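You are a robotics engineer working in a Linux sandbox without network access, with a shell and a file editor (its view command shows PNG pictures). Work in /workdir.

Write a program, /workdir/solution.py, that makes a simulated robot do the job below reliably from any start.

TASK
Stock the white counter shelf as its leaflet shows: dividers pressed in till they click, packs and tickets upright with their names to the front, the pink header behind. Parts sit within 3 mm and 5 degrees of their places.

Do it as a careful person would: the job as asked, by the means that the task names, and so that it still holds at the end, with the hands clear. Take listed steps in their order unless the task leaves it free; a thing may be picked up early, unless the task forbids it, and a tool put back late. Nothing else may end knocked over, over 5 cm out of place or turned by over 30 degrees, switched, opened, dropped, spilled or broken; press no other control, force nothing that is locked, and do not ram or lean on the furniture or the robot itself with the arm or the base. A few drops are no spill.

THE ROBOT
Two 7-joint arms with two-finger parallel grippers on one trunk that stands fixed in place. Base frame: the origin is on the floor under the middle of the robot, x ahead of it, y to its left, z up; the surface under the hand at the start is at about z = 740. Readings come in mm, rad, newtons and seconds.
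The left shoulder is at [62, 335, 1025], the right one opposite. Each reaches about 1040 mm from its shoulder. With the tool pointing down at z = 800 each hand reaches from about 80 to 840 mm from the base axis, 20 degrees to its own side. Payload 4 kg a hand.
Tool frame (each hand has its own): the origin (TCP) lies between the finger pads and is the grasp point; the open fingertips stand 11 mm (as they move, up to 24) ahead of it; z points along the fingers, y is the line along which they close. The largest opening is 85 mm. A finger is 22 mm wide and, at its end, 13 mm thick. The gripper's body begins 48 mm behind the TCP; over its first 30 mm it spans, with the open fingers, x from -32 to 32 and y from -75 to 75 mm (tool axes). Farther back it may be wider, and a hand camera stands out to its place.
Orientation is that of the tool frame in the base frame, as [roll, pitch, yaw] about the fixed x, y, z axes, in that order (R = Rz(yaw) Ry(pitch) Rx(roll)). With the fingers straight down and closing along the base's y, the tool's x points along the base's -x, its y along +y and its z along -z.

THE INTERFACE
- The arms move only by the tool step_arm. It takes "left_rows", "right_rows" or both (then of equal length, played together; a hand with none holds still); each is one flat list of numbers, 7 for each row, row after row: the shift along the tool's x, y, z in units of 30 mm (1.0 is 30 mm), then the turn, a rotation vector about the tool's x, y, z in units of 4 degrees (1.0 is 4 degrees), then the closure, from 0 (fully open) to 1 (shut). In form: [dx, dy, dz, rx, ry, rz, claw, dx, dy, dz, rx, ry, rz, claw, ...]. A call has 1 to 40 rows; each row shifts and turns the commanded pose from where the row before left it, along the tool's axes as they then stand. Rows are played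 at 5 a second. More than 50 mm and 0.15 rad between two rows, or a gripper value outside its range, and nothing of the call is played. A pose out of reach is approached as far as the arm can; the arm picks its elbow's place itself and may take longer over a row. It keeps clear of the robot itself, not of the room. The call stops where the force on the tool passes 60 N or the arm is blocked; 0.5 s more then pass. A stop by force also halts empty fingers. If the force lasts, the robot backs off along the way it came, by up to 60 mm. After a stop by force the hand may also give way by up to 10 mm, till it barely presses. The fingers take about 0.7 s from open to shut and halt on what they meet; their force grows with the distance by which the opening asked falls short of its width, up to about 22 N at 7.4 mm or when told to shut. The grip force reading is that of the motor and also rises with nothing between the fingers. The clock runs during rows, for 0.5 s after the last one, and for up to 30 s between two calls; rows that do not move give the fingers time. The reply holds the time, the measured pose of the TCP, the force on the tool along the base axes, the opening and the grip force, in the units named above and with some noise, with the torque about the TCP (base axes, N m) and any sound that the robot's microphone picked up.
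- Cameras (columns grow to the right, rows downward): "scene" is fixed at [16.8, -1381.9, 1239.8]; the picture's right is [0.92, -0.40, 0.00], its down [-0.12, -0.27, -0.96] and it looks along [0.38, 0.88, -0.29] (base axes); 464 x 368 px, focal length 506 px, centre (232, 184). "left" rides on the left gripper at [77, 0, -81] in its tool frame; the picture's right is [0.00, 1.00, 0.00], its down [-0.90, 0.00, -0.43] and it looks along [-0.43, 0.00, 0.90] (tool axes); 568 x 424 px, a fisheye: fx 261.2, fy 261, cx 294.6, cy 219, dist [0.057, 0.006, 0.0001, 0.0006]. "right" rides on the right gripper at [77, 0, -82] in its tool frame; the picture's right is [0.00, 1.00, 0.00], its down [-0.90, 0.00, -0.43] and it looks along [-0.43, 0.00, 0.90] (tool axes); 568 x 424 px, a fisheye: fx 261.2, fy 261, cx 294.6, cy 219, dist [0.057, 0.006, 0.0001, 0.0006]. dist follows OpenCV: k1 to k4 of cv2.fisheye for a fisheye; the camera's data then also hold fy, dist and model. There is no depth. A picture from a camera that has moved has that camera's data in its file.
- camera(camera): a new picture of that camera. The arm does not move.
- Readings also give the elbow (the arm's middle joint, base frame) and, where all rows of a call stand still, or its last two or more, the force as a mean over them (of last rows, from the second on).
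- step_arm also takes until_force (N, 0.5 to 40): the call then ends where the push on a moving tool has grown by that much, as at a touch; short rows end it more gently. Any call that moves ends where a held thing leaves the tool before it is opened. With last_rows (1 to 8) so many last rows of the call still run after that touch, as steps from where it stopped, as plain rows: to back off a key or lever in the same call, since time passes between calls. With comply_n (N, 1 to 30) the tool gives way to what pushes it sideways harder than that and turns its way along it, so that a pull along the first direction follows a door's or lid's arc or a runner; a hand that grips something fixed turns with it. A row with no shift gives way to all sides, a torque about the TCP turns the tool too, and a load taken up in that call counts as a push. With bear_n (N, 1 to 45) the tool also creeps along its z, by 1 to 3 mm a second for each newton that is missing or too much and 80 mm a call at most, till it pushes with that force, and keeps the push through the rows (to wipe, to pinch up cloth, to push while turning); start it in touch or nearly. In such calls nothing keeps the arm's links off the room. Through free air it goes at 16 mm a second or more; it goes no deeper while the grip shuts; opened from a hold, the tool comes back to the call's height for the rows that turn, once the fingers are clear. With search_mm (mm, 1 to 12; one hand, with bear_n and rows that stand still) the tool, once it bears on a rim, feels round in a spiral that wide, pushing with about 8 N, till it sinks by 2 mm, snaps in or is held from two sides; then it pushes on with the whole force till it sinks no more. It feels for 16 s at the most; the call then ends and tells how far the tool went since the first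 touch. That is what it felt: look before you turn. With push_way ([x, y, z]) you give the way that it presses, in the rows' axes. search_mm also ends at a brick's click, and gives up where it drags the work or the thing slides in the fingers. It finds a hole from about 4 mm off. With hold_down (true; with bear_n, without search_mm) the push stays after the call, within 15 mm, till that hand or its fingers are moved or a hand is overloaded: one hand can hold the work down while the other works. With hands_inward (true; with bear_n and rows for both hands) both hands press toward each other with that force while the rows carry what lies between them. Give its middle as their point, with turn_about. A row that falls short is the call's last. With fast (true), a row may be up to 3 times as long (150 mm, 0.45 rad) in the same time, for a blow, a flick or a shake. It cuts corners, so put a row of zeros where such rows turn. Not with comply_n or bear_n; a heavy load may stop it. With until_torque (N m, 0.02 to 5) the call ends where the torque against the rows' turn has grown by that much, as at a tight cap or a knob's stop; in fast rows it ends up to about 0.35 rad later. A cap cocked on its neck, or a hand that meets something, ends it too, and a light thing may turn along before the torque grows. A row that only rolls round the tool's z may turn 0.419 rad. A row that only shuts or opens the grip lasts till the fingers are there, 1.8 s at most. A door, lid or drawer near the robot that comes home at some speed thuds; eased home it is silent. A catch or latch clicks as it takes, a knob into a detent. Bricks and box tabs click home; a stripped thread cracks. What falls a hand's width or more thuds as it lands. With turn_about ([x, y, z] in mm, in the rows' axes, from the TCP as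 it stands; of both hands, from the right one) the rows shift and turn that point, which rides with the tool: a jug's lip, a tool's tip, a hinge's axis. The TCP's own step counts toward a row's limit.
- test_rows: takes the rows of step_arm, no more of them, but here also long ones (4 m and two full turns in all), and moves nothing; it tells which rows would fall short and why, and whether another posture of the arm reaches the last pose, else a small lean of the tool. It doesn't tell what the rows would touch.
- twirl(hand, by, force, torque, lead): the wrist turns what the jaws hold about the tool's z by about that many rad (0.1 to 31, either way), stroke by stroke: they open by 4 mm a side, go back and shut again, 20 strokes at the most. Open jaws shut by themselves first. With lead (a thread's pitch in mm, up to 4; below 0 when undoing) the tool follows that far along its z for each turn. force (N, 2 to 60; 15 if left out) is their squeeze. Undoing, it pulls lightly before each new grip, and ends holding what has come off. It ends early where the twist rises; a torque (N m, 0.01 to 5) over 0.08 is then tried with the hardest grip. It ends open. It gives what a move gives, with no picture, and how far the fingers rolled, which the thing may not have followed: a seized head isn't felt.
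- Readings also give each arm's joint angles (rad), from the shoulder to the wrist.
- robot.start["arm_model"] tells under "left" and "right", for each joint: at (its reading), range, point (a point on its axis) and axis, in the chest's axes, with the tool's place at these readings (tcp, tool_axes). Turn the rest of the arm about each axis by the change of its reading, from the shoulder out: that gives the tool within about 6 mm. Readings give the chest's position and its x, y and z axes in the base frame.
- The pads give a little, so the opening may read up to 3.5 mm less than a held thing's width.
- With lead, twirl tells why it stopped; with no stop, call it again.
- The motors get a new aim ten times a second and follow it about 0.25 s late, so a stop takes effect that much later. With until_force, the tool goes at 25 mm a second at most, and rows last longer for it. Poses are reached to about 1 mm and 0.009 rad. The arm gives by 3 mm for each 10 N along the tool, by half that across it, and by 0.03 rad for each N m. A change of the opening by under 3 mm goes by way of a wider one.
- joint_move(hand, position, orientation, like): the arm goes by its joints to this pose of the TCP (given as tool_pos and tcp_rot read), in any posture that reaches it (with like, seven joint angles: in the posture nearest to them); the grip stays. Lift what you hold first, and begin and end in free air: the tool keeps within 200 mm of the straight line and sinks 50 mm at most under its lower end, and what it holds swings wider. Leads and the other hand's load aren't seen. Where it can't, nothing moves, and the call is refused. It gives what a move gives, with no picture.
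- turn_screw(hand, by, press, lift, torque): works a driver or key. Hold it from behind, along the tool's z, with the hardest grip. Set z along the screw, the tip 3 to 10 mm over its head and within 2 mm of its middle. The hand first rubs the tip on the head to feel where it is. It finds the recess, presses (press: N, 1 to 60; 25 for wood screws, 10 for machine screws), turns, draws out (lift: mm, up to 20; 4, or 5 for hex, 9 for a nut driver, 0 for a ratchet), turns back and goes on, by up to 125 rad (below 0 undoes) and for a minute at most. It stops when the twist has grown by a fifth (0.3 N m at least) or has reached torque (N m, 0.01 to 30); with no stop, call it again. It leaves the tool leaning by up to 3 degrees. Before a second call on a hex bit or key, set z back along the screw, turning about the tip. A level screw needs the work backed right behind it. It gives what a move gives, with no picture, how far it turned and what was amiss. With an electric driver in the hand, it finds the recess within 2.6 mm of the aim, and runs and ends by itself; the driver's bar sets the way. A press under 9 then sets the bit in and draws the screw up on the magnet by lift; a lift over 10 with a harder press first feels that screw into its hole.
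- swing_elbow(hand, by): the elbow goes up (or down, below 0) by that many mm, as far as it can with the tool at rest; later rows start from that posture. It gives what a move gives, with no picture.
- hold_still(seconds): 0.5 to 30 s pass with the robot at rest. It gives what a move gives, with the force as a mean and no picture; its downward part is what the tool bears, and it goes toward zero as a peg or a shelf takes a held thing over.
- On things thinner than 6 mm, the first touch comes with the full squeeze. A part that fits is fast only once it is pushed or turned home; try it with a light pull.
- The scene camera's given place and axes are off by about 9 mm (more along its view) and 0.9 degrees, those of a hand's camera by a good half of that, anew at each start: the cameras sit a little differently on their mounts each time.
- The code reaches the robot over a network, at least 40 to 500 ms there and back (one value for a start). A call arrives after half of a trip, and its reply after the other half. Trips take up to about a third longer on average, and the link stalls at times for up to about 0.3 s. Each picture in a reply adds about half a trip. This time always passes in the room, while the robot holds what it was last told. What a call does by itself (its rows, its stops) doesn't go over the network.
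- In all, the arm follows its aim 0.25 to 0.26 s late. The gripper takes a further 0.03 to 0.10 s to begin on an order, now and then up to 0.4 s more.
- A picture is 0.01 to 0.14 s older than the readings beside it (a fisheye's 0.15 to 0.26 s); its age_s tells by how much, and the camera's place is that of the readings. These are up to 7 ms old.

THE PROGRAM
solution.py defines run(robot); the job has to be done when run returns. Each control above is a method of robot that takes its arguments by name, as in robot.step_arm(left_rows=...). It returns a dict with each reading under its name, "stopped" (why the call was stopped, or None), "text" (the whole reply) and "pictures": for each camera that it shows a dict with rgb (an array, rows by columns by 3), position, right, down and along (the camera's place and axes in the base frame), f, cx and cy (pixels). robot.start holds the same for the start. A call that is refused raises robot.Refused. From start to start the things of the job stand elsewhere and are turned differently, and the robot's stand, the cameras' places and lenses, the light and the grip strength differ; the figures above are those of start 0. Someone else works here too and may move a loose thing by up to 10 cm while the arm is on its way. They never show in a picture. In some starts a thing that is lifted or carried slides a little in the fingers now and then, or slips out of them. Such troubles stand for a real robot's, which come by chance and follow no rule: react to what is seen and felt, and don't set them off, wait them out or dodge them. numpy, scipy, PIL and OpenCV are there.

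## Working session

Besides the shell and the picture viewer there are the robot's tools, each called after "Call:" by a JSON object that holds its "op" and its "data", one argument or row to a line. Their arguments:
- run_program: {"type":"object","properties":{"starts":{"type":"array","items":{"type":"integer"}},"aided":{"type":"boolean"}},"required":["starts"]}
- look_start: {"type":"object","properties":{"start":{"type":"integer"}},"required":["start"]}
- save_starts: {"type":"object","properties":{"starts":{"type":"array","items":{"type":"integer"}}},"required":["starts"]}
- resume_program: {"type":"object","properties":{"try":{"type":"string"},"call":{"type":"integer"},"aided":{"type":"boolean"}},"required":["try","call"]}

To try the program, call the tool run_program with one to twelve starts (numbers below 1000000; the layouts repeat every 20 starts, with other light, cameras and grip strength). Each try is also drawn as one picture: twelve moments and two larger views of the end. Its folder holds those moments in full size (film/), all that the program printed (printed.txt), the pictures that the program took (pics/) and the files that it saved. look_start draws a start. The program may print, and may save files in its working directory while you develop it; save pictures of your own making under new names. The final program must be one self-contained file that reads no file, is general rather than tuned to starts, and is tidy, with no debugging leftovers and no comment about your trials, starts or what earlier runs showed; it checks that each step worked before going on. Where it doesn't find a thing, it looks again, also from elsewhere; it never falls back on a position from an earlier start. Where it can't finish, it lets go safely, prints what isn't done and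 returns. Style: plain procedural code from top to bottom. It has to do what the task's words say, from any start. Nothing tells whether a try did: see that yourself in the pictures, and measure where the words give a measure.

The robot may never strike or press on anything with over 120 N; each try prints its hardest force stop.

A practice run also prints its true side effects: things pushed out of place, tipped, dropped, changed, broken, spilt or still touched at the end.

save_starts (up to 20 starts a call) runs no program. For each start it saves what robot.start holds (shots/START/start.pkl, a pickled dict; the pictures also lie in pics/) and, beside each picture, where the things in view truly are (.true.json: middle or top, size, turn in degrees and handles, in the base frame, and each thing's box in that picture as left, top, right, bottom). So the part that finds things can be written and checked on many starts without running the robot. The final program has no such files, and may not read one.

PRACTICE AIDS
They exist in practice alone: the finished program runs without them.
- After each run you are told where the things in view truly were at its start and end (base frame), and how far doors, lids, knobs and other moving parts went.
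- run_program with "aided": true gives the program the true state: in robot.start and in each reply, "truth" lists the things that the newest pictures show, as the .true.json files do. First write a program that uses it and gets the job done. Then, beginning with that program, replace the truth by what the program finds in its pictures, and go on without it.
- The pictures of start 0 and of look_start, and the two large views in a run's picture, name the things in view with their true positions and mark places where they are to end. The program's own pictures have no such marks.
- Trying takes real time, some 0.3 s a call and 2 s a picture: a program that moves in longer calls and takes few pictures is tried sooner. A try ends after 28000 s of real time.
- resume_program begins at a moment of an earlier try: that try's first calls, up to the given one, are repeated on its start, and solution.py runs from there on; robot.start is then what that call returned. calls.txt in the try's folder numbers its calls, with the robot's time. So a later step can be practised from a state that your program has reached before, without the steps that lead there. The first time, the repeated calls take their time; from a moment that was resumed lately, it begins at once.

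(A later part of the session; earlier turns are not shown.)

```bash
cd /workdir; sed -n 1650,1994p solution.py
```

```text
# Stocking the shelf.

# How far above its seat a part may come to rest on a rim, and where round the seat the mouth is felt for.
RIM = {'divider': 17.0, 'ticket': 11.0, 'header': 16.0}
FEELING = [(0, 0), (0, -1), (0, 1), (1.2, 0), (-1.2, 0), (0, 0), (0, 2), (0, -2), (2.4, 0), (-2.4, 0), (0, 3.2), (0, -3.2)]
PACK_SHORT = 6.0
# The tool's pose in a pack's frame when both fingertips push on its front.
PUSHING = shift(0, -22, -18) @ turn('x', 18) @ turn('z', -90) @ DOWN @ shift(-11, 0, -fingertip(26))
ATTEMPTS, ROUNDS = 4, 3


def seats(part):
    """The poses in which a part is where it belongs."""
    seat = shelf['pose'] @ shift(*part['place'])
    return [seat, seat @ HALF_TURN] if part['kind'] in ('divider', 'header') else [seat]


def nearest_seat(part, pose=None):
    return min(seats(part), key=lambda seat: apart(seat, part['pose'] if pose is None else pose)[1])


def is_in_shelf(part):
    return bool(part['place']) and apart(part['pose'], nearest_seat(part))[0] < 15


def in_place(part):
    """Whether the part is at its seat; each time that it has been set right, it is given more of the tolerance."""
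    distance, angle = apart(part['pose'], nearest_seat(part))
    limit = np.clip(1.4 + 0.4 * part['looks'], 1.8, 2.8)
    straight = angle < limit + (1.0 if part['kind'] == 'pack' else 1.7)
    return not part['hand'] and distance < limit and straight and (part['kind'] != 'divider' or has_clicked(part))


def sounds_at(part):
    return ' '.join(heard[part['begun']:])


def has_clicked(part):
    """A divider snaps into its groove, and pops when it comes loose again."""
    return sounds_at(part).rfind('snap') > sounds_at(part).rfind('pop')


def loose_dividers():
    """How many of the dividers that were put in have come loose since, by the sounds."""
    sounds = ' '.join(heard)
    return sum(part['kind'] == 'divider' and part['done'] for part in parts) + sounds.count('pop') - sounds.count('snap')


def give_way(hand):
    """The shift that takes the tool off what it rubs against at its side."""
    force = np.multiply(reading[hand + '_ft_force'], [1, 1, 0])
    return shift(*unit(force) * min(0.45 * norm(force), 2) * (norm(force) > 2.3))


def put_in_slot(part):
    """Lowers a divider, ticket or header into its groove or slot, feeling for the mouth."""
    kind, hand, seat = part['kind'], part['hand'], nearest_seat(part, part['goal'])
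    back, right = shelf['pose'][:3, 1], shelf['pose'][:3, 0]
    middle, rim = shift(*0.5 * back * (kind == 'ticket')) @ seat @ inv(part['held']), RIM[kind]
    carry(part, shift(z=rim + 19) @ shift(*-8 * back * (kind == 'divider')) @ seat)
    settle(hand, shift(z=rim + 19) @ middle)
    middle = give_way(hand) @ middle
    settle(hand, shift(z=rim + 19) @ middle)
    if feel(hand, shift(z=rim + 3) @ middle, 4, 1.5) and not has_clicked(part):
        rim = max(rim, (tool(hand) - middle)[2, 3])
        move(hand, shift(z=4) @ tool(hand), speed=6)
    for du, dv in FEELING[:None if kind == 'header' else 6]:
        middle = give_way(hand) @ middle
        if not has_clicked(part):
            aim = shift(*du * right + dv * back) @ middle
            settle(hand, shift(z=rim + 3) @ aim, 0.6)
            feel(hand, shift(z=-5) @ aim, 3.5, 0.8)
        gap = touched = (tool(hand) - middle)[2, 3]
        if kind == 'divider' and 2 < gap < 15 and not has_clicked(part):
            feel(hand, shift(z=-gap - 5) @ tool(hand), 8, 0.8)
        elif kind == 'ticket' and gap > 4:
            take(robot.step_arm(**{hand + '_rows': rows_through(hand, [tool(hand)] * 3)}, bear_n=4, search_mm=3))
        gap = (tool(hand) - middle)[2, 3]
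        lowest, highest = -2.8 - 3 * (touched > 4), max(RIM[kind] - 2.5, rim - RIM[kind] + 3, touched - 7)
        if (gap < 7.5 or has_clicked(part)) if kind == 'divider' else lowest < gap < highest:
            let_go(part)
            return part.update(pose=seat)
        if gap < 0:
            middle = shift(*2.5 * back * (1 if kind == 'ticket' else -1)) @ middle
        rim = np.clip(touched, rim, RIM[kind] + 19)
        move(hand, shift(z=rim + 4 - gap) @ tool(hand), speed=6)
        check_held(part)
    raise Mishap(f'the {name(part)} did not go in')


def awaits_press(part):
    distance, angle = apart(part['pose'], nearest_seat(part))
    return part['kind'] == 'divider' and not part['pressed'] and distance < 8 and angle < 5


def press(divider, force):
    """Presses a divider down with the shut fingertips, where the packs leave most room."""
    hand = 'right'
    tops = [seat @ shift(0, v, SIZE['divider'][2] / 2 + fingertip(0)) @ DOWN for seat in seats(divider) for v in (0, 30, -30)]
    top = max(tops, key=lambda T: min(room_for(0, [T], all_but(divider)), 2) - 0.04 * apart(T, tops[0])[0]
              - abs(wrist_turn(hand, T)) / 100)
    above = shift(z=12 + 26 * any(part['kind'] == 'pack' and is_in_shelf(part) for part in parts)) @ top
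    make_way_for(hand)
    set_opening(hand, 0)
    travel(hand, above)
    play(hand, way_through(hand, [shift(z=-12) @ top], 0.8), until_force=force)
    move(hand, above, speed=6)


def press_home(part):
    part['pressed'] = True
    for force in (4, 7, 10, 14):
        press(part, force)
        if has_clicked(part):
            return part.update(pose=nearest_seat(part))
    raise Mishap('the divider has not clicked')


def press_again(part):
    """Work on a part may knock a divider loose; the dividers are then pressed, the nearest first, till it has clicked."""
    dividers = [other for other in parts if other['kind'] == 'divider' and other['done'] and other is not part]
    dividers.sort(key=lambda other: apart(other['pose'], part['pose'])[0])
    for force, divider in product((4, 4, 7, 4), dividers):
        if 'pop' in sounds_at(part) and loose_dividers() > 0:
            with suppress(Mishap, robot.Refused):
                press(divider, force)


def put_in_lane(part):
    """Stands a pack short of its seat, to leave room for the rear finger. It comes in over the lane's front if that is free."""
    hand, seat, lift = part['hand'], seats(part)[0], shift(z=31)
    before, short = lift @ seat @ shift(y=-108 - part['place'][1]), seat @ shift(y=-PACK_SHORT)
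    if clearance(apply(before, lattice(box(-42, 42, -22, 38, -36, 36), 8)), [other for other in parts if other is not part]) < 5:
        before = shift(z=85) @ short
    carry(part, before)
    settle(hand, before @ inv(part['held']), 1.2)
    if feel(hand, lift @ short @ inv(part['held']), 7, 5):
        move(hand, before @ inv(part['held']), speed=15)
        raise Mishap(f'the {name(part)} met something')
    set_down(part, short)


def stands_near(part):
    """Whether a pack can be set right without a new grip; a longer push also straightens it."""
    off = inv(nearest_seat(part)) @ part['pose']
    straight = tilt(off) < 5 and abs(heading(off)) < (4 if off[1, 3] < -3 else 2.8)
    return part['kind'] == 'pack' and (abs(off[:3, 3]) < [8, 13, 2]).all() and straight


def set_right(part):
    """A pack that stands short of its seat is pushed, low on its front; any other near it is drawn there by its top."""
    seat = seats(part)[0]
    du, dv = (inv(seat) @ part['pose'])[:2, 3]
    before = seat @ shift(y=dv - 7) @ PUSHING
    if abs(du) < 1.3 + abs(dv) / 6 and dv < 1 and room_for(26, [before], all_but(part)) > -1:
        push_home(part, before)
    else:
        way = seat[:3, :2] @ [-du, -1.2 * dv]
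        drag(part, way + 0.6 * unit(way))
    part['pose'] = seat


def push_home(part, before):
    hand, seat = 'right', seats(part)[0]
    make_way_for(hand)
    set_opening(hand, 26)
    travel(hand, shift(z=25) @ before)
    stuck = feel(hand, before, 5, 5)
    for short in (1.2, 0.3):
        if not stuck and (inv(seat) @ tool(hand) @ inv(PUSHING))[1, 3] < -0.9:
            stuck = feel(hand, seat @ shift(y=-short) @ PUSHING, 6, 1.5)
    move(hand, shift(z=max(0, (tool(hand) - before)[2, 3])) @ before, shift(z=70) @ before, speed=15)
    if stuck:
        raise Mishap(f'the fingers met something at the {name(part)}')


def follow_shelf(views):
    """The shelf stands loose; if it has been nudged, what is in it has gone along. A small shift takes a good fit to tell."""
    pose, quality = max((fit_shelf(views, shelf['pose'], parts, doubt=doubt) for doubt in (2, 30)), key=lambda fit: fit[1])
    if quality > (0.55 if apart(pose, shelf['pose'])[0] > 3.5 else 0.72):
        for part in parts:
            if is_in_shelf(part):
                part['pose'] = pose @ inv(shelf['pose']) @ part['pose']
        shelf['pose'] = pose


def measure_at_seat(part, views):
    """Gives the pose of a part that has been put in, and how sure it is.

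    A pack may be shifted on its lane's floor; its stripe shows that it is the right way round. A card may lean in
    its slot, stand behind it or have one end on its rim."""
    kind, seat = part['kind'], nearest_seat(part)
    foot = seat @ shift(z=-SIZE[kind][2] / 2)
    if kind == 'pack':
        guesses = [seat @ shift(du, dv) for du, dv in ((0, 0), (0, -4), (0, 4), (0, -8), (4, 0), (-4, 0))]
        pose, quality = best_fit(part, views, guesses, [3, 3, 0, 0, 0, 0.05], about=foot)
        quality *= stripe_scores(part, views, pose[None])[0] > 0.12
    else:
        guesses = [foot @ turn('x', lean) @ inv(foot) @ seat for lean in (0, -2, 2, -4, 4, -6, 6)] + [seat @ shift(y=6)]
        guesses += [seat @ shift(z=RIM[kind] / 2) @ turn('y', side * np.degrees(RIM[kind] / SIZE[kind][0])) for side in (-1, 1)]
        pose, quality = best_fit(part, views, guesses, [1, 0.7, 0, 0.05, 0, 0.01], within=2, about=foot)
        quality = print_match(part, pose, views, unseen=quality * (kind == 'header'))
    return pose, quality


def inspect(part):
    """Measures how the shelf stands and how the part sits in it, a pack from above; for a divider its click tells more."""
    x, y, z = nearest_seat(part)[:3, 3] + ([30, 0, 130] if part['kind'] == 'pack' else [-35, 0, 85])
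    make_way_for('right')
    views = [view_from('right', x, y + dy, z - TABLE, -25) for dy in (-75, 45)]
    follow_shelf(views)
    part['looks'] += 1
    if part['kind'] != 'divider':
        part['pose'], quality = measure_at_seat(part, views)
        if quality < 0.42:
            raise Mishap(f'the {name(part)} is not seen in its place')
    part['done'] = in_place(part)


def advance(part):
    """Takes the next step that brings the part toward its seat."""
    if not part['hand']:
        step = inspect if in_place(part) else set_right if stands_near(part) else press_home if awaits_press(part) else take_hold
    elif part['goal'] is None:
        step = hand_over
    elif apart(part['goal'], seats(part)[0])[0] > 20:
        step = put_aside
    else:
        step = put_in_lane if part['kind'] == 'pack' else put_in_slot
    step(part)


def raise_hands():
    for hand in HANDS:
        if tool(hand)[2, 3] < TABLE + 140:
            with suppress(Mishap):
                move(hand, raised(hand, tool(hand), TABLE + 140 - tool(hand)[2, 3]), speed=15)


def recover(part):
    """After a mishap: a part that is still held is set down to be taken anew, any other is looked for."""
    hand = part['hand']
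    if hand:
        set_opening(hand, 0)
        part['pose'] = tool(hand) @ part['held']
        if not holds(hand, part['width']):
            part['hand'] = None
    for each in HANDS:
        if each != part['hand'] and not asked_opening[each]:
            set_opening(each, opening(each) + 8)
    raise_hands()
    if not part['hand']:
        find_again(part)
    else:
        check_held(part)
        choose_free_goal(part)


def release(part):
    """Lowers a part that cannot be put in onto whatever is below it, and lets go."""
    hand, part['hand'] = part['hand'], None
    with suppress(Mishap, robot.Refused):
        feel(hand, shift(z=TABLE - tool(hand)[2, 3]) @ tool(hand), 4, 4)
    with suppress(Mishap, robot.Refused):
        set_opening(hand, opening(hand) + 9)
        raise_hands()


def put_in(part):
    """Tries to bring one part to its seat, whatever happens on the way."""
    shunned.clear()
    part.update(done=False, looks=0, pressed=False, begun=len(heard))
    for _ in range(ATTEMPTS):
        try:
            if part['mishaps']:
                recover(part)
            for _ in range(20):
                advance(part)
                if part['done']:
                    part['mishaps'] = 0
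                    return press_again(part)
        except (Mishap, robot.Refused) as mishap:
            print(f'Trying again: {mishap}.')
        part['mishaps'] += 1
    if part['hand']:
        release(part)
    press_again(part)


def stock(kind):
    """Puts in all parts of a kind: the rear places first, and of these the one whose part stands nearest.

    A part that gives trouble waits till the others are out of its way."""
    for _ in range(ROUNDS):
        waiting = [part for part in parts if part['kind'] == kind and not part['done']]
        while waiting:
            taken = [part['place'] for part in parts if is_in_shelf(part)]
            free = [part['place'] if is_in_shelf(part) else next(place for place in places_of(part) if place not in taken)
                    for part in waiting]
            distances = norm(apply(inv(shelf['pose']), [part['pose'][:3, 3] for part in waiting]) - [60, -160, 0], axis=1)
            k = min(range(len(waiting)), key=lambda k: (-free[k][1], distances[k]))
            waiting[k]['place'] = free[k]
            put_in(waiting.pop(k))


def disturbed_parts():
    """Looks over the stocked shelf for parts that later work has moved."""
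    set_opening('right', FULL_OPENING)
    from_above = views_by_shelf('right', [(33, y, 190, -25) for y in (70, -30, -130)])
    from_the_front = views_by_shelf('right', [(-90, y, 160, -20) for y in (-150, -50, 50, 150)])
    follow_shelf(from_above)
    disturbed = []
    for part in parts:
        if part['done'] and part['kind'] != 'divider':
            pose, quality = measure_at_seat(part, from_the_front if part['kind'] == 'ticket' else from_above)
            distance, angle = apart(pose, nearest_seat(part))
            if quality < 0.35 or distance > 2.2 or angle > 3.6:
                disturbed.append(part)
    return disturbed


def check_all():
    for _ in range(ROUNDS):
        disturbed = disturbed_parts()
        for part in disturbed:
            put_in(part)
        if not disturbed:
            return


def run(the_robot):
    global robot
    robot = the_robot
    reading.update(robot.start)
    try:
        survey()
        for kind in ('divider', 'pack', 'ticket', 'header'):
            stock(kind)
        check_all()
        travel('right', PARKED['right'])
    except (Mishap, robot.Refused) as mishap:
        print(f'Stopped: {mishap}.')
    undone = [name(part) for part in parts if not part['done']] + ['a divider that came loose'] * loose_dividers()
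    print('Not done: ' + (', '.join(undone) or 'the whole job') if undone or not parts else 'The shelf is stocked.')
```

Call:
{"op": "run_program", "data": {
  "starts": [120,121,122,123,124,125,126,127,128,129]
}}

```text
start 120: the program ran to its end; ended at 1651 s after 611 calls; force stops 0; side effects: none; picture: runs/033_start120/film.png
truly, at the start (base frame, mm): counter shelf middle [505.0, -152.0, 785.0], turned -93.0 degrees; white travel pack middle [542.0, 261.0, 776.0], turned -68.0 degrees; white travel pack middle [412.0, -422.0, 776.0], turned 171.0 degrees; white lane ticket middle [287.0, -2.0, 766.0], turned -90.0 degrees; yellow travel pack middle [634.0, -508.0, 776.0], turned 81.0 degrees; yellow travel pack middle [440.0, 152.0, 776.0], turned 13.0 degrees; yellow lane ticket middle [287.0, 148.0, 766.0], turned -90.0 degrees; blue travel pack middle [447.0, -547.0, 776.0], turned -80.0 degrees; blue travel pack middle [552.0, 118.0, 776.0], turned -108.0 degrees; blue lane ticket middle [287.0, -77.0, 766.0], turned -90.0 degrees; black travel pack middle [444.0, 268.0, 776.0], turned 85.0 degrees; black travel pack middle [521.0, -431.0, 776.0], turned -60.0 degrees; black lane ticket middle [287.0, 73.0, 766.0], turned -90.0 degrees; pink header board middle [292.0, -475.0, 779.0], turned -90.0 degrees; lane divider middle [307.0, -185.0, 766.0], turned -103.0 degrees; lane divider middle [325.0, -245.0, 766.0], turned -89.0 degrees
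truly, at the end (base frame, mm): counter shelf middle [504.0, -152.0, 785.0], turned -93.0 degrees; white travel pack middle [485.0, -8.0, 796.0], turned -93.0 degrees; white travel pack middle [542.0, -10.0, 796.0], turned -93.0 degrees; white lane ticket middle [440.0, -4.0, 769.0], turned -93.0 degrees; yellow travel pack middle [479.0, -103.0, 796.0], turned -93.0 degrees; yellow travel pack middle [537.0, -106.0, 796.0], turned -93.0 degrees; yellow lane ticket middle [435.0, -101.0, 769.0], turned -93.0 degrees; blue travel pack middle [531.0, -202.0, 796.0], turned -93.0 degrees; blue travel pack middle [474.0, -198.0, 796.0], turned -93.0 degrees; blue lane ticket middle [429.0, -197.0, 769.0], turned -93.0 degrees; black travel pack middle [467.0, -295.0, 796.0], turned -93.0 degrees; black travel pack middle [526.0, -298.0, 796.0], turned -93.0 degrees; black lane ticket middle [424.0, -292.0, 769.0], turned -93.0 degrees; pink header board middle [574.0, -157.0, 846.0], turned -93.0 degrees; lane divider middle [501.0, -248.0, 777.0], turned -93.0 degrees; lane divider middle [506.0, -152.0, 777.0], turned -93.0 degrees
Trying again: the part slipped out of the fingers.
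Trying again: the part slipped out of the fingers.
Trying again: the part slipped out of the fingers.
The shelf is stocked.

start 121: the program ran to its end; ended at 1440 s after 541 calls; force stops 0; side effects: none; picture: runs/033_start121/film.png
truly, at the start (base frame, mm): counter shelf middle [503.0, -94.0, 785.0], turned -90.0 degrees; white travel pack middle [621.0, 264.0, 776.0], turned -115.0 degrees; white travel pack middle [394.0, -350.0, 776.0], turned -96.0 degrees; white lane ticket middle [287.0, 48.0, 766.0], turned -90.0 degrees; yellow travel pack middle [617.0, -472.0, 776.0], turned -109.0 degrees; yellow travel pack middle [364.0, 120.0, 776.0], turned -100.0 degrees; yellow lane ticket middle [287.0, 198.0, 766.0], turned -90.0 degrees; blue travel pack middle [531.0, -500.0, 776.0], turned -87.0 degrees; blue travel pack middle [522.0, 168.0, 776.0], turned -87.0 degrees; blue lane ticket middle [287.0, -27.0, 766.0], turned -90.0 degrees; black travel pack middle [444.0, 289.0, 776.0], turned 139.0 degrees; black travel pack middle [529.0, -371.0, 776.0], turned -90.0 degrees; black lane ticket middle [287.0, 123.0, 766.0], turned -90.0 degrees; pink header board middle [292.0, -425.0, 779.0], turned -90.0 degrees; lane divider middle [306.0, -114.0, 766.0], turned -66.0 degrees; lane divider middle [312.0, -197.0, 766.0], turned -101.0 degrees
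truly, at the end (base frame, mm): counter shelf middle [503.0, -94.0, 785.0], turned -90.0 degrees; white travel pack middle [476.0, 49.0, 796.0], turned -90.0 degrees; white travel pack middle [534.0, 51.0, 796.0], turned -90.0 degrees; white lane ticket middle [430.0, 50.0, 769.0], turned -90.0 degrees; yellow travel pack middle [476.0, -47.0, 796.0], turned -90.0 degrees; yellow travel pack middle [534.0, -47.0, 796.0], turned -90.0 degrees; yellow lane ticket middle [431.0, -47.0, 769.0], turned -90.0 degrees; blue travel pack middle [476.0, -142.0, 796.0], turned -90.0 degrees; blue travel pack middle [534.0, -142.0, 796.0], turned -90.0 degrees; blue lane ticket middle [431.0, -143.0, 769.0], turned -90.0 degrees; black travel pack middle [477.0, -238.0, 796.0], turned -90.0 degrees; black travel pack middle [535.0, -238.0, 796.0], turned -90.0 degrees; black lane ticket middle [431.0, -238.0, 769.0], turned -90.0 degrees; pink header board middle [573.0, -93.0, 846.0], turned -90.0 degrees; lane divider middle [505.0, -94.0, 777.0], turned -90.0 degrees; lane divider middle [505.0, -190.0, 777.0], turned -90.0 degrees
Trying again: the blue pack is not where it was.
The shelf is stocked.

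start 122: the program ran to its end; ended at 1731 s after 659 calls; force stops 0; side effects: none; picture: runs/033_start122/film.png
truly, at the start (base frame, mm): counter shelf middle [497.0, -57.0, 785.0], turned -82.0 degrees; white travel pack middle [630.0, 287.0, 776.0], turned -151.0 degrees; white travel pack middle [414.0, -338.0, 776.0], turned -90.0 degrees; white lane ticket middle [287.0, 98.0, 766.0], turned -90.0 degrees; yellow travel pack middle [565.0, -461.0, 776.0], turned 3.0 degrees; yellow travel pack middle [421.0, 239.0, 776.0], turned 44.0 degrees; yellow lane ticket middle [287.0, 248.0, 766.0], turned -90.0 degrees; blue travel pack middle [435.0, -452.0, 776.0], turned 20.0 degrees; blue travel pack middle [536.0, 216.0, 776.0], turned -100.0 degrees; blue lane ticket middle [287.0, 23.0, 766.0], turned -90.0 degrees; black travel pack middle [385.0, 354.0, 776.0], turned -124.0 degrees; black travel pack middle [575.0, -364.0, 776.0], turned -66.0 degrees; black lane ticket middle [287.0, 173.0, 766.0], turned -90.0 degrees; pink header board middle [292.0, -375.0, 779.0], turned -90.0 degrees; lane divider middle [294.0, -81.0, 766.0], turned -118.0 degrees; lane divider middle [303.0, -149.0, 766.0], turned -88.0 degrees
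truly, at the end (base frame, mm): counter shelf middle [497.0, -57.0, 785.0], turned -82.0 degrees; white travel pack middle [451.0, 80.0, 796.0], turned -82.0 degrees; white travel pack middle [507.0, 89.0, 796.0], turned -82.0 degrees; white lane ticket middle [404.0, 75.0, 769.0], turned -82.0 degrees; yellow travel pack middle [464.0, -14.0, 796.0], turned -82.0 degrees; yellow travel pack middle [520.0, -5.0, 796.0], turned -82.0 degrees; yellow lane ticket middle [419.0, -20.0, 769.0], turned -82.0 degrees; blue travel pack middle [534.0, -99.0, 796.0], turned -81.0 degrees; blue travel pack middle [478.0, -109.0, 796.0], turned -81.0 degrees; blue lane ticket middle [433.0, -115.0, 769.0], turned -82.0 degrees; black travel pack middle [491.0, -202.0, 796.0], turned -82.0 degrees; black travel pack middle [548.0, -196.0, 796.0], turned -82.0 degrees; black lane ticket middle [446.0, -211.0, 769.0], turned -82.0 degrees; pink header board middle [566.0, -48.0, 846.0], turned -82.0 degrees; lane divider middle [499.0, -57.0, 777.0], turned -82.0 degrees; lane divider middle [513.0, -152.0, 777.0], turned -82.0 degrees
Trying again: the part slipped out of the fingers.
The shelf is stocked.

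start 123: the program ran to its end; ended at 1636 s after 527 calls; force stops 0; side effects: none; picture: runs/033_start123/film.png
truly, at the start (base frame, mm): counter shelf middle [574.0, -143.0, 785.0], turned -89.0 degrees; white travel pack middle [681.0, 212.0, 776.0], turned -87.0 degrees; white travel pack middle [480.0, -413.0, 776.0], turned -105.0 degrees; white lane ticket middle [337.0, -2.0, 766.0], turned -90.0 degrees; yellow travel pack middle [701.0, -479.0, 776.0], turned 79.0 degrees; yellow travel pack middle [399.0, 118.0, 776.0], turned -88.0 degrees; yellow lane ticket middle [337.0, 148.0, 766.0], turned -90.0 degrees; blue travel pack middle [600.0, -523.0, 776.0], turned -94.0 degrees; blue travel pack middle [531.0, 148.0, 776.0], turned -58.0 degrees; blue lane ticket middle [337.0, -77.0, 766.0], turned -90.0 degrees; black travel pack middle [475.0, 278.0, 776.0], turned -134.0 degrees; black travel pack middle [623.0, -405.0, 776.0], turned 104.0 degrees; black lane ticket middle [337.0, 73.0, 766.0], turned -90.0 degrees; pink header board middle [342.0, -475.0, 779.0], turned -90.0 degrees; lane divider middle [353.0, -184.0, 766.0], turned -92.0 degrees; lane divider middle [402.0, -254.0, 766.0], turned -101.0 degrees
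truly, at the end (base frame, mm): counter shelf middle [574.0, -143.0, 785.0], turned -89.0 degrees; white travel pack middle [545.0, 0.0, 796.0], turned -89.0 degrees; white travel pack middle [604.0, 1.0, 796.0], turned -89.0 degrees; white lane ticket middle [499.0, 0.0, 769.0], turned -90.0 degrees; yellow travel pack middle [547.0, -95.0, 796.0], turned -89.0 degrees; yellow travel pack middle [604.0, -94.0, 796.0], turned -89.0 degrees; yellow lane ticket middle [501.0, -96.0, 769.0], turned -88.0 degrees; blue travel pack middle [605.0, -191.0, 796.0], turned -89.0 degrees; blue travel pack middle [548.0, -191.0, 796.0], turned -89.0 degrees; blue lane ticket middle [502.0, -192.0, 769.0], turned -89.0 degrees; black travel pack middle [550.0, -287.0, 796.0], turned -89.0 degrees; black travel pack middle [608.0, -286.0, 796.0], turned -89.0 degrees; black lane ticket middle [504.0, -288.0, 769.0], turned -88.0 degrees; pink header board middle [644.0, -142.0, 846.0], turned -89.0 degrees; lane divider middle [576.0, -143.0, 777.0], turned -89.0 degrees; lane divider middle [578.0, -239.0, 777.0], turned -89.0 degrees
The shelf is stocked.

start 124: the program ran to its end; ended at 1628 s after 548 calls; force stops 0; side effects: none; picture: runs/033_start124/film.png
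truly, at the start (base frame, mm): counter shelf middle [568.0, -91.0, 785.0], turned -90.0 degrees; white travel pack middle [640.0, 285.0, 776.0], turned -116.0 degrees; white travel pack middle [497.0, -373.0, 776.0], turned -134.0 degrees; white lane ticket middle [387.0, 48.0, 766.0], turned -90.0 degrees; yellow travel pack middle [648.0, -470.0, 776.0], turned 73.0 degrees; yellow travel pack middle [479.0, 175.0, 776.0], turned 145.0 degrees; yellow lane ticket middle [387.0, 198.0, 766.0], turned -90.0 degrees; blue travel pack middle [536.0, -483.0, 776.0], turned 18.0 degrees; blue travel pack middle [644.0, 167.0, 776.0], turned -97.0 degrees; blue lane ticket middle [387.0, -27.0, 766.0], turned -90.0 degrees; black travel pack middle [544.0, 311.0, 776.0], turned 65.0 degrees; black travel pack middle [627.0, -351.0, 776.0], turned -68.0 degrees; black lane ticket middle [387.0, 123.0, 766.0], turned -90.0 degrees; pink header board middle [392.0, -425.0, 779.0], turned -90.0 degrees; lane divider middle [382.0, -100.0, 766.0], turned -80.0 degrees; lane divider middle [393.0, -218.0, 766.0], turned -91.0 degrees
truly, at the end (base frame, mm): counter shelf middle [568.0, -91.0, 785.0], turned -90.0 degrees; white travel pack middle [543.0, 54.0, 796.0], turned -90.0 degrees; white travel pack middle [601.0, 53.0, 796.0], turned -90.0 degrees; white lane ticket middle [497.0, 54.0, 769.0], turned -90.0 degrees; yellow travel pack middle [541.0, -42.0, 796.0], turned -90.0 degrees; yellow travel pack middle [599.0, -42.0, 796.0], turned -91.0 degrees; yellow lane ticket middle [497.0, -42.0, 769.0], turned -90.0 degrees; blue travel pack middle [599.0, -138.0, 796.0], turned -90.0 degrees; blue travel pack middle [542.0, -138.0, 796.0], turned -91.0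 degrees; blue lane ticket middle [496.0, -138.0, 769.0], turned -91.0 degrees; black travel pack middle [540.0, -234.0, 796.0], turned -90.0 degrees; black travel pack middle [598.0, -234.0, 796.0], turned -90.0 degrees; black lane ticket middle [495.0, -234.0, 769.0], turned -91.0 degrees; pink header board middle [638.0, -92.0, 846.0], turned -90.0 degrees; lane divider middle [570.0, -187.0, 777.0], turned -90.0 degrees; lane divider middle [570.0, -91.0, 777.0], turned -90.0 degrees
The shelf is stocked.

start 125: the program ran to its end; ended at 1803 s after 626 calls; force stops 0; side effects: none; picture: runs/033_start125/film.png
truly, at the start (base frame, mm): counter shelf middle [589.0, -113.0, 785.0], turned -87.0 degrees; white travel pack middle [656.0, 324.0, 776.0], turned -101.0 degrees; white travel pack middle [515.0, -385.0, 776.0], turned -116.0 degrees; white lane ticket middle [387.0, 48.0, 766.0], turned -90.0 degrees; yellow travel pack middle [625.0, -417.0, 776.0], turned 84.0 degrees; yellow travel pack middle [530.0, 180.0, 776.0], turned -84.0 degrees; yellow lane ticket middle [387.0, 198.0, 766.0], turned -90.0 degrees; blue travel pack middle [520.0, -493.0, 776.0], turned 164.0 degrees; blue travel pack middle [680.0, 202.0, 776.0], turned -114.0 degrees; blue lane ticket middle [387.0, -27.0, 766.0], turned -90.0 degrees; black travel pack middle [450.0, 307.0, 776.0], turned -152.0 degrees; black travel pack middle [718.0, -404.0, 776.0], turned -65.0 degrees; black lane ticket middle [387.0, 123.0, 766.0], turned -90.0 degrees; pink header board middle [392.0, -425.0, 779.0], turned -90.0 degrees; lane divider middle [394.0, -163.0, 766.0], turned -85.0 degrees; lane divider middle [425.0, -207.0, 766.0], turned -96.0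 degrees
truly, at the end (base frame, mm): counter shelf middle [589.0, -113.0, 785.0], turned -87.0 degrees; white travel pack middle [556.0, 31.0, 796.0], turned -88.0 degrees; white travel pack middle [614.0, 31.0, 796.0], turned -87.0 degrees; white lane ticket middle [511.0, 27.0, 769.0], turned -87.0 degrees; yellow travel pack middle [618.0, -62.0, 796.0], turned -88.0 degrees; yellow travel pack middle [559.0, -66.0, 796.0], turned -87.0 degrees; yellow lane ticket middle [515.0, -68.0, 769.0], turned -88.0 degrees; blue travel pack middle [622.0, -160.0, 796.0], turned -87.0 degrees; blue travel pack middle [564.0, -162.0, 796.0], turned -88.0 degrees; blue lane ticket middle [519.0, -164.0, 769.0], turned -87.0 degrees; black travel pack middle [568.0, -257.0, 796.0], turned -87.0 degrees; black travel pack middle [626.0, -254.0, 796.0], turned -87.0 degrees; black lane ticket middle [523.0, -260.0, 769.0], turned -88.0 degrees; pink header board middle [659.0, -110.0, 846.0], turned -87.0 degrees; lane divider middle [591.0, -113.0, 777.0], turned -87.0 degrees; lane divider middle [595.0, -209.0, 777.0], turned -87.0 degrees
Trying again: the part slipped out of the fingers.
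The shelf is stocked.

start 126: the program ran to its end; ended at 1581 s after 547 calls; force stops 0; side effects: none; picture: runs/033_start126/film.png
truly, at the start (base frame, mm): counter shelf middle [610.0, -97.0, 785.0], turned -88.0 degrees; white travel pack middle [678.0, 326.0, 776.0], turned -116.0 degrees; white travel pack middle [501.0, -383.0, 776.0], turned -39.0 degrees; white lane ticket middle [387.0, 48.0, 766.0], turned -90.0 degrees; yellow travel pack middle [684.0, -509.0, 776.0], turned 77.0 degrees; yellow travel pack middle [527.0, 187.0, 776.0], turned -65.0 degrees; yellow lane ticket middle [387.0, 198.0, 766.0], turned -90.0 degrees; blue travel pack middle [567.0, -516.0, 776.0], turned -91.0 degrees; blue travel pack middle [615.0, 198.0, 776.0], turned -94.0 degrees; blue lane ticket middle [387.0, -27.0, 766.0], turned -90.0 degrees; black travel pack middle [547.0, 313.0, 776.0], turned 115.0 degrees; black travel pack middle [625.0, -373.0, 776.0], turned -70.0 degrees; black lane ticket middle [387.0, 123.0, 766.0], turned -90.0 degrees; pink header board middle [392.0, -425.0, 779.0], turned -90.0 degrees; lane divider middle [439.0, -128.0, 766.0], turned -110.0 degrees; lane divider middle [446.0, -190.0, 766.0], turned -102.0 degrees
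truly, at the end (base frame, mm): counter shelf middle [610.0, -97.0, 785.0], turned -88.0 degrees; white travel pack middle [578.0, 47.0, 796.0], turned -88.0 degrees; white travel pack middle [636.0, 49.0, 796.0], turned -88.0 degrees; white lane ticket middle [533.0, 44.0, 769.0], turned -89.0 degrees; yellow travel pack middle [582.0, -50.0, 796.0], turned -88.0 degrees; yellow travel pack middle [640.0, -49.0, 796.0], turned -88.0 degrees; yellow lane ticket middle [537.0, -51.0, 769.0], turned -88.0 degrees; blue travel pack middle [642.0, -144.0, 796.0], turned -88.0 degrees; blue travel pack middle [584.0, -145.0, 796.0], turned -88.0 degrees; blue lane ticket middle [540.0, -147.0, 769.0], turned -88.0 degrees; black travel pack middle [588.0, -241.0, 796.0], turned -88.0 degrees; black travel pack middle [645.0, -240.0, 796.0], turned -88.0 degrees; black lane ticket middle [543.0, -243.0, 769.0], turned -88.0 degrees; pink header board middle [680.0, -94.0, 846.0], turned -88.0 degrees; lane divider middle [612.0, -97.0, 777.0], turned -88.0 degrees; lane divider middle [616.0, -193.0, 777.0], turned -88.0 degrees
The shelf is stocked.

start 127: the program ran to its end; ended at 1679 s after 559 calls; force stops 0; side effects: none; picture: runs/033_start127/film.png
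truly, at the start (base frame, mm): counter shelf middle [481.0, -108.0, 785.0], turned -90.0 degrees; white travel pack middle [639.0, 264.0, 776.0], turned -108.0 degrees; white travel pack middle [397.0, -395.0, 776.0], turned 141.0 degrees; white lane ticket middle [287.0, 47.0, 766.0], turned -90.0 degrees; yellow travel pack middle [549.0, -498.0, 776.0], turned 98.0 degrees; yellow travel pack middle [355.0, 163.0, 776.0], turned 92.0 degrees; yellow lane ticket middle [287.0, 198.0, 766.0], turned -90.0 degrees; blue travel pack middle [430.0, -511.0, 776.0], turned 72.0 degrees; blue travel pack middle [540.0, 195.0, 776.0], turned -72.0 degrees; blue lane ticket middle [287.0, -27.0, 766.0], turned -90.0 degrees; black travel pack middle [453.0, 275.0, 776.0], turned 91.0 degrees; black travel pack middle [593.0, -382.0, 776.0], turned -115.0 degrees; black lane ticket middle [287.0, 123.0, 766.0], turned -90.0 degrees; pink header board middle [292.0, -425.0, 779.0], turned -90.0 degrees; lane divider middle [287.0, -133.0, 766.0], turned -101.0 degrees; lane divider middle [307.0, -188.0, 766.0], turned -78.0 degrees
truly, at the end (base frame, mm): counter shelf middle [481.0, -108.0, 785.0], turned -90.0 degrees; white travel pack middle [452.0, 35.0, 796.0], turned -90.0 degrees; white travel pack middle [510.0, 36.0, 796.0], turned -89.0 degrees; white lane ticket middle [407.0, 36.0, 769.0], turned -90.0 degrees; yellow travel pack middle [453.0, -60.0, 796.0], turned -90.0 degrees; yellow travel pack middle [512.0, -59.0, 796.0], turned -90.0 degrees; yellow lane ticket middle [408.0, -60.0, 769.0], turned -90.0 degrees; blue travel pack middle [512.0, -154.0, 796.0], turned -89.0 degrees; blue travel pack middle [453.0, -156.0, 796.0], turned -89.0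 degrees; blue lane ticket middle [409.0, -157.0, 769.0], turned -90.0 degrees; black travel pack middle [454.0, -254.0, 796.0], turned -90.0 degrees; black travel pack middle [513.0, -251.0, 796.0], turned -90.0 degrees; black lane ticket middle [409.0, -253.0, 769.0], turned -89.0 degrees; pink header board middle [551.0, -107.0, 846.0], turned -89.0 degrees; lane divider middle [483.0, -108.0, 777.0], turned -90.0 degrees; lane divider middle [484.0, -204.0, 777.0], turned -90.0 degrees
The shelf is stocked.

start 128: the program ran to its end; ended at 1586 s after 566 calls; force stops 0; side effects: none; picture: runs/033_start128/film.png
truly, at the start (base frame, mm): counter shelf middle [560.0, -108.0, 785.0], turned -93.0 degrees; white travel pack middle [601.0, 321.0, 776.0], turned -124.0 degrees; white travel pack middle [484.0, -373.0, 776.0], turned -82.0 degrees; white lane ticket middle [337.0, 48.0, 766.0], turned -90.0 degrees; yellow travel pack middle [605.0, -502.0, 776.0], turned 59.0 degrees; yellow travel pack middle [476.0, 155.0, 776.0], turned 162.0 degrees; yellow lane ticket middle [337.0, 198.0, 766.0], turned -90.0 degrees; blue travel pack middle [444.0, -467.0, 776.0], turned 165.0 degrees; blue travel pack middle [589.0, 200.0, 776.0], turned 87.0 degrees; blue lane ticket middle [337.0, -27.0, 766.0], turned -90.0 degrees; black travel pack middle [442.0, 309.0, 776.0], turned 101.0 degrees; black travel pack middle [613.0, -370.0, 776.0], turned -89.0 degrees; black lane ticket middle [337.0, 123.0, 766.0], turned -90.0 degrees; pink header board middle [342.0, -425.0, 779.0], turned -90.0 degrees; lane divider middle [366.0, -96.0, 766.0], turned -79.0 degrees; lane divider middle [363.0, -154.0, 766.0], turned -99.0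 degrees
truly, at the end (base frame, mm): counter shelf middle [560.0, -108.0, 785.0], turned -93.0 degrees; white travel pack middle [539.0, 37.0, 796.0], turned -93.0 degrees; white travel pack middle [597.0, 33.0, 796.0], turned -93.0 degrees; white lane ticket middle [494.0, 39.0, 769.0], turned -93.0 degrees; yellow travel pack middle [535.0, -59.0, 796.0], turned -93.0 degrees; yellow travel pack middle [594.0, -61.0, 796.0], turned -93.0 degrees; yellow lane ticket middle [490.0, -57.0, 769.0], turned -93.0 degrees; blue travel pack middle [587.0, -158.0, 796.0], turned -93.0 degrees; blue travel pack middle [530.0, -156.0, 796.0], turned -93.0 degrees; blue lane ticket middle [485.0, -153.0, 769.0], turned -92.0 degrees; black travel pack middle [526.0, -250.0, 796.0], turned -93.0 degrees; black travel pack middle [583.0, -252.0, 796.0], turned -93.0 degrees; black lane ticket middle [481.0, -249.0, 769.0], turned -93.0 degrees; pink header board middle [630.0, -112.0, 846.0], turned -93.0 degrees; lane divider middle [566.0, -12.0, 777.0], turned -93.0 degrees; lane divider middle [557.0, -204.0, 777.0], turned -93.0 degrees
The shelf is stocked.

start 129: the program ran to its end; ended at 1533 s after 553 calls; force stops 0; side effects: none; picture: runs/033_start129/film.png
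truly, at the start (base frame, mm): counter shelf middle [491.0, -150.0, 785.0], turned -94.0 degrees; white travel pack middle [615.0, 258.0, 776.0], turned -68.0 degrees; white travel pack middle [389.0, -416.0, 776.0], turned -133.0 degrees; white lane ticket middle [287.0, -2.0, 766.0], turned -90.0 degrees; yellow travel pack middle [660.0, -554.0, 776.0], turned 81.0 degrees; yellow travel pack middle [387.0, 113.0, 776.0], turned -103.0 degrees; yellow lane ticket middle [287.0, 148.0, 766.0], turned -90.0 degrees; blue travel pack middle [371.0, -535.0, 776.0], turned -86.0 degrees; blue travel pack middle [622.0, 119.0, 776.0], turned -102.0 degrees; blue lane ticket middle [287.0, -77.0, 766.0], turned -90.0 degrees; black travel pack middle [452.0, 280.0, 776.0], turned 91.0 degrees; black travel pack middle [518.0, -418.0, 776.0], turned 90.0 degrees; black lane ticket middle [287.0, 73.0, 766.0], turned -90.0 degrees; pink header board middle [292.0, -475.0, 779.0], turned -90.0 degrees; lane divider middle [315.0, -199.0, 766.0], turned -103.0 degrees; lane divider middle [314.0, -260.0, 766.0], turned -89.0 degrees
truly, at the end (base frame, mm): counter shelf middle [491.0, -150.0, 785.0], turned -94.0 degrees; white travel pack middle [474.0, -4.0, 796.0], turned -94.0 degrees; white travel pack middle [531.0, -7.0, 796.0], turned -94.0 degrees; white lane ticket middle [428.0, -1.0, 769.0], turned -94.0 degrees; yellow travel pack middle [467.0, -101.0, 796.0], turned -94.0 degrees; yellow travel pack middle [525.0, -104.0, 796.0], turned -93.0 degrees; yellow lane ticket middle [422.0, -98.0, 769.0], turned -93.0 degrees; blue travel pack middle [518.0, -199.0, 796.0], turned -93.0 degrees; blue travel pack middle [461.0, -196.0, 796.0], turned -94.0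 degrees; blue lane ticket middle [416.0, -193.0, 769.0], turned -94.0 degrees; black travel pack middle [455.0, -292.0, 796.0], turned -94.0 degrees; black travel pack middle [511.0, -295.0, 796.0], turned -94.0 degrees; black lane ticket middle [410.0, -289.0, 769.0], turned -94.0 degrees; pink header board middle [561.0, -154.0, 846.0], turned -94.0 degrees; lane divider middle [487.0, -246.0, 777.0], turned -94.0 degrees; lane divider middle [493.0, -150.0, 777.0], turned -94.0 degrees
The shelf is stocked.
```

```bash
cd /workdir; cat tools/ends.py; ls runs/ends; head -c 900 runs/ends/* | head -30; ls runs/033_start120 runs/033_start120/film
```

```text
"""judge compact end states: shelf x y yaw ; name x y z yaw ; ..."""
import sys,re,check
N={'S':'counter shelf','H':'pink header board','D':'lane divider'}
for c,n in dict(w='white',y='yellow',b='blue',k='black').items(): N[c]=n+' travel pack'; N['t'+c]=n+' lane ticket'
Z={'S':785,'H':846,'D':777}
for line in open(sys.argv[1]):
    if not line.strip(): continue
    label,rest=line.split(':');T=[]
    for it in rest.split(';'):
        k,x,y,a=it.split();T.append(dict(name=N[k],centre=[float(x),float(y),Z.get(k,769 if k[0]=='t' else 796)],yaw=float(a)))
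    check.report(label,T)
024_start60.pkl
024_start61.pkl
024_start62.pkl
024_start63.pkl
024_start65.pkl
024_start66.pkl
024_start67.pkl
024_start68.pkl
024_start69.pkl
025_start70.pkl
025_start71.pkl
025_start73.pkl
025_start74.pkl
025_start76.pkl
025_start77.pkl
025_start78.pkl
029_start1.pkl
029_start16.pkl
029_start2.pkl
029_start8.pkl
031_start80.pkl
031_start81.pkl
031_start82.pkl
031_start83.pkl
031_start84.pkl
031_start85.pkl
031_start86.pkl
031_start87.pkl
031_start88.pkl
031_start89.pkl
==> runs/ends/024_start60.pkl <==
��6}�(�state�}�(�parts�]�(}�(�kind��pack��colour��white��place�G�bKG@K����hand�N�done���mishaps�K�blocked�]��pose��numpy._core.multiarray��_reconstruct����numpy��ndarray���K��Cb���R�(KKK��h�dtype����f8�����R�(K�<�NNNJ����J����Kt�b�C��k�!O���A�[��?�$�f���@�A�[�￰k�!O����$A%%��?�����݈@�?�t�b�face�hhK��h��R�(KKK1K��h�f4�����R�(Kh"NNNJ����J����Kt�b�B<0�;<�UH=���@�r^�Hi$=&E�@pn���/=OL�@ٻ���<.��@��R��m�<x�@�W|�<��<ϝ�@����6�<���@��<�.��<�Ә@�w�Y3�<h��@��C�N��<�e�@[U���F	=jJ�@�cۻB?
=��@��A���<�ܗ@����<�@����x�<j�@ĶO�Y�
=�s�@�x�d
=�@@�J�@V�<䴗@z��ru�<u��@�K��=�<׺�@�r'�x��<���@`����<���@4e���<�v�@���"��<��@`j��=걗@|�����=���@x>L��D=���@:���l=�×@ _���=��@⋻�=i}�@�ɻ��e=���@�:�9�< �@��3���<��@��Ļ��=b�@����
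==> runs/ends/024_start61.pkl <==
��s/}�(�state�}�(�parts�]�(}�(�kind��pack��colour��white��place�G�bKG@K����hand�N�done���mishaps�K�blocked�]��pose��numpy._core.multiarray��_reconstruct����numpy��ndarray���K��Cb���R�(KKK��h�dtype����f8�����R�(K�<�NNNJ����J����Kt�b�C��-�"kPU?��9���?t\x���@��9��￭-�"kPU?돐��I@�������?ވ@�?�t�b�face�hhK��h��R�(KKK1K��h�f4�����R�(Kh"NNNJ����J����Kt�b�B<0�]>#wg>ZX�@�ס=@%>c��@Π%=@�=<o�@i�<0%�=��@�0<���=o�@���v�=��@�����=8:�@�zE�{V�=JG�@@"T��u|=���@$Y\��4q=�@��]�<�=�x�@��;��%�=Aڠ@��'���u=2��@8���bu=��@eZ�Zц=9�@}^�F�=��@�F\���=�5�@b7C�\��=\V�@+*�m��=R�@�`�p�r=`|�@@V�gr=Rt�@��1����=@�I��#�=Ğ�@�[���=�@p�_���=��@��y��M�= �@��o�*�=��@�{��|t=���@F����j=?��@����8�i=���@�P��@�s=M��@�*p��l=Z��@�W�f�`=��@@�P�>{\=�ס@.U�*
==> runs/ends/024_start62.pkl <==
��6}�(�state�}�(�parts�]�(}�(�kind��pack��colour��white��place�G�bKG@K����hand�N�done���mishaps�K�blocked�]��pose��numpy._core.multiarray��_reconstruct����numpy��ndarray���K��Cb���R�(KKK��h�dtype����f8�����R�(K�<�NNNJ����J����Kt�b�C�'�\���?zӣ���?,v8з@}ӣ���(�\���?d��5zjV@�������?�����݈@�?�t�b�face�hhK��h��R�(KKK1K��h�f4�����R�(Kh"NNNJ����J����Kt�b�B<0G�X>���>�\�@
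�R>���>��@�>>�k�>M`�@q#>rE�>�4�@r�>�2Z>��@�5�=��4>D��@���=h[&>ʎ@���=�> >'�@j��=��>�3�@���=Π>(��@��=�0>/A�@�"s=�n>SK�@�{l=\b>�\�@�=X=��	>=)�@�
N=��>��@��d=���=2�@#�i=FH�=�ߐ@)Ch=)��=U�@�l=D=>&�@}�d=h�>���@s�d=��>><�@^=�>��@s=h�=�ɏ@N�Z=SM�=��@��%=3��=x�@�/=`��=�(�@�K=7�=���@�`I=\;�=?P�@%P=��=D��@V�S=�~�=�ӑ@+�==:��=i,�@N�!=I�='�@�w=.4�=��@h�/=��=ݍ�@h�>=,
==> runs/ends/024_start63.pkl <==
���}�(�state�}�(�parts�]�(}�(�kind��pack��colour��white��place�G�bKG@K����hand�N�done���mishaps�K�blocked�]��pose��numpy._core.multiarray��_reconstruct����numpy��ndarray���K��Cb���R�(KKK��h�dtype����f8�����R�(K�<�NNNJ����J����Kt�b�C����H��?�*�0h��?Y��l�߂@�*�0h����H��?>��#$z�?�������?�����݈@�?�t�b�face�hhK��h��R�(KKK1K��h�f4�����R�(Kh"NNNJ����J����Kt�b�B<0N�=f3�=�s�@갂=b_�=I��@�]L=��=���@��+=�n�=9��@�*"=r�=!ɒ@�E=�=�D�@��=�J�=3�@��=��=fՑ@��=���=P@�@8�,=ȃ�=2��@�t4=�U�=��@��<=�U�=�
�@�6=��=̃�@>f3=}��=��@�O2=5*�=�(�@Ɣ"=��=	D�@[\=2R�=di�@�Q=�ۘ=t�@X�=T�=|��@0;=��=�t�@�=T��=b�@O�%=-�c=`��@�f(=�i=j��@F�.=z=ռ�@�3=dރ=�	�@۸5=bV�=�1�@V=Ԅ�=R?�@���<�Ő=@dw=�t�=���@��=.|�=�Е@�O=v��=���@h�=P�=�&�@�=��=�<�@�� =�t|=�|�@�==
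==> runs/ends/024_start65.pkl <==
��s/}�(�state�}�(�parts�]�(}�(�kind��pack��colour��white��place�G�bJ����G@K����hand�N�done���mishaps�K�blocked�]��pose��numpy._core.multiarray��_reconstruct����numpy��ndarray���K��Cb���R�(KKK��h�dtype����f8�����R�(K�<�NNNJ����J����Kt�b�C�Qa����?(S�w��?��7�k�@+S�w��Qa����?~�!@>@�������?ވ@�?�t�b�face�hhK��h��R�(KKK1K��h�f4�����R�(Kh"NNNJ����J����Kt�b�B<0Ț�=H>8|�@p��=қ>�<�@�=�d�=��@�<];sEn=���@Fg���=h�@����<�@4�����;D7�@0���ά���@���[��6�@�,�h�:%Ȗ@v�/���;u#�@ �2���I;�k�@B�)��E���@���^#�҇�@(����x���@�B�����"��@;��Y����×@��,�_Z���@Z;E�h���$�@�
F��uֻ�h�@��.�8t:�յ�@��'��<�QϘ@5�.�@�лA�@�%<�
C�, �@�
B��0��9�@�mA����>[�@��9��1��[�@"�A�p��w�@�7Y����;6��@�:[��Y�;ꤙ@��=���f:d��@�	 ��8e���@%��`�c�^�@�}� ���A�@�V
==> runs/ends/024_start66.pkl <==
��6}�(�state�}�(�parts�]�(}�(�kind��pack��colour��white��place�G�bKG@K����hand�N�done���mishaps�K�blocked�]��pose��numpy._core.multiarray��_reconstruct����numpy��ndarray���K��Cb���R�(KKK��h�dtype����f8�����R�(K�<�NNNJ����J����Kt�b�C�}`����?����?t��A��@����y`����?��@�#�H@�������?ވ@�?�t�b�face�hhK��h��R�(KKK1K��h�f4�����R�(Kh"NNNJ����J����Kt�b�B<0>�n>��>�Ō@eD`>���>�7�@��E>�Х>��@��*>"��>��@:�	>#q>+@��=hJ>>�@���=|�1>渔@6v�=z]>Y��@MF�=�>;�@��=��>�@�~Y=$>4N�@�\=��>跔@ĐT=~?�=n��@)~H=���=��@Z�<=
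��=3��@��7=n/�=1�@��;=��=@��@n�.=���=�-�@�4'=H��=R2�@�&=ȵ�=�D�@��=���=�V�@:-=��=�x�@!=�Q�=��@	Z=JI�=�Ȗ@��=D�=vݖ@ԓ#=C�=Jږ@fc=�u�=l��@�=���=��@u5=rc�=	�@�=f(�=p7�@�#=9�=:�@53(=�u�=^D�@�
(=h��=P�@ho=*��=�Y�@Rb�<
==> runs/ends/024_start67.pkl <==
��h/}�(�state�}�(�parts�]�(}�(�kind��pack��colour��white��place�G�bKG@K����hand�N�done���mishaps�K�blocked�]��pose��numpy._core.multiarray��_reconstruct����numpy��ndarray���K��Cb���R�(KKK��h�dtype����f8�����R�(K�<�NNNJ����J����Kt�b�C�v4L��^f��W+.���?�d���@�W+.���S4L��^f�T>Z~YB@�������?ވ@�?�t�b�face�hhK��h��R�(KKK1K��h�f4�����R�(Kh"NNNJ����J����Kt�b�B<0�5�=�f�=��@"=6�=t�@z��<9=���@���;�e	=`m�@l�	����<>	�@���
�r<��@06��#%<�ő@����H<�ё@|�r����<:�@�L滐��<\�@��)�+c�<ꥒ@��ջ�F�<9�@P}�:���<�T�@��8d��<�S�@��o����<�!�@_���I�<���@��r���<��@ɭ����y<�\�@�]���2<L��@ls��7<oۓ@��;б�;%�@�����<B�@��7��u<�@j;x����<���@h
\�p�v<�@b? ��%�<A��@(�׻�q[<�̓@#Ǘ�l<���@$P��3<�y�@� ��8{^<m�@xɻH+<�]�@`�C�`,�;nz�@P)��`�<�c�@@���;�P�@�)7�x
==> runs/ends/024_start68.pkl <==
��h/}�(�state�}�(�parts�]�(}�(�kind��pack��colour��white��place�G�bKG@K����hand�N�done���mishaps�K�blocked�]��pose��numpy._core.multiarray��_reconstruct����numpy��ndarray���K��Cb���R�(KKK��h�dtype����f8�����R�(K�<�NNNJ����J����Kt�b�C�o��=�E���>�5��?.�a�|��@�>�5��j��=�E��L��J��A@�������?ވ@�?�t�b�face�hhK��h��R�(KKK1K��h�f4�����R�(Kh"NNNJ����J����Kt�b�B<0w�>��>	��@
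>#{�>���@���=
runs/033_start120:
calls.txt
film
film.png
pics
printed.txt
solution.py

runs/033_start120/film:
00_0s.png
01_41s.png
02_102s.png
03_160s.png
04_253s.png
05_397s.png
06_560s.png
07_861s.png
08_1015s.png
09_1189s.png
10_1472s.png
11_1651s.png
```

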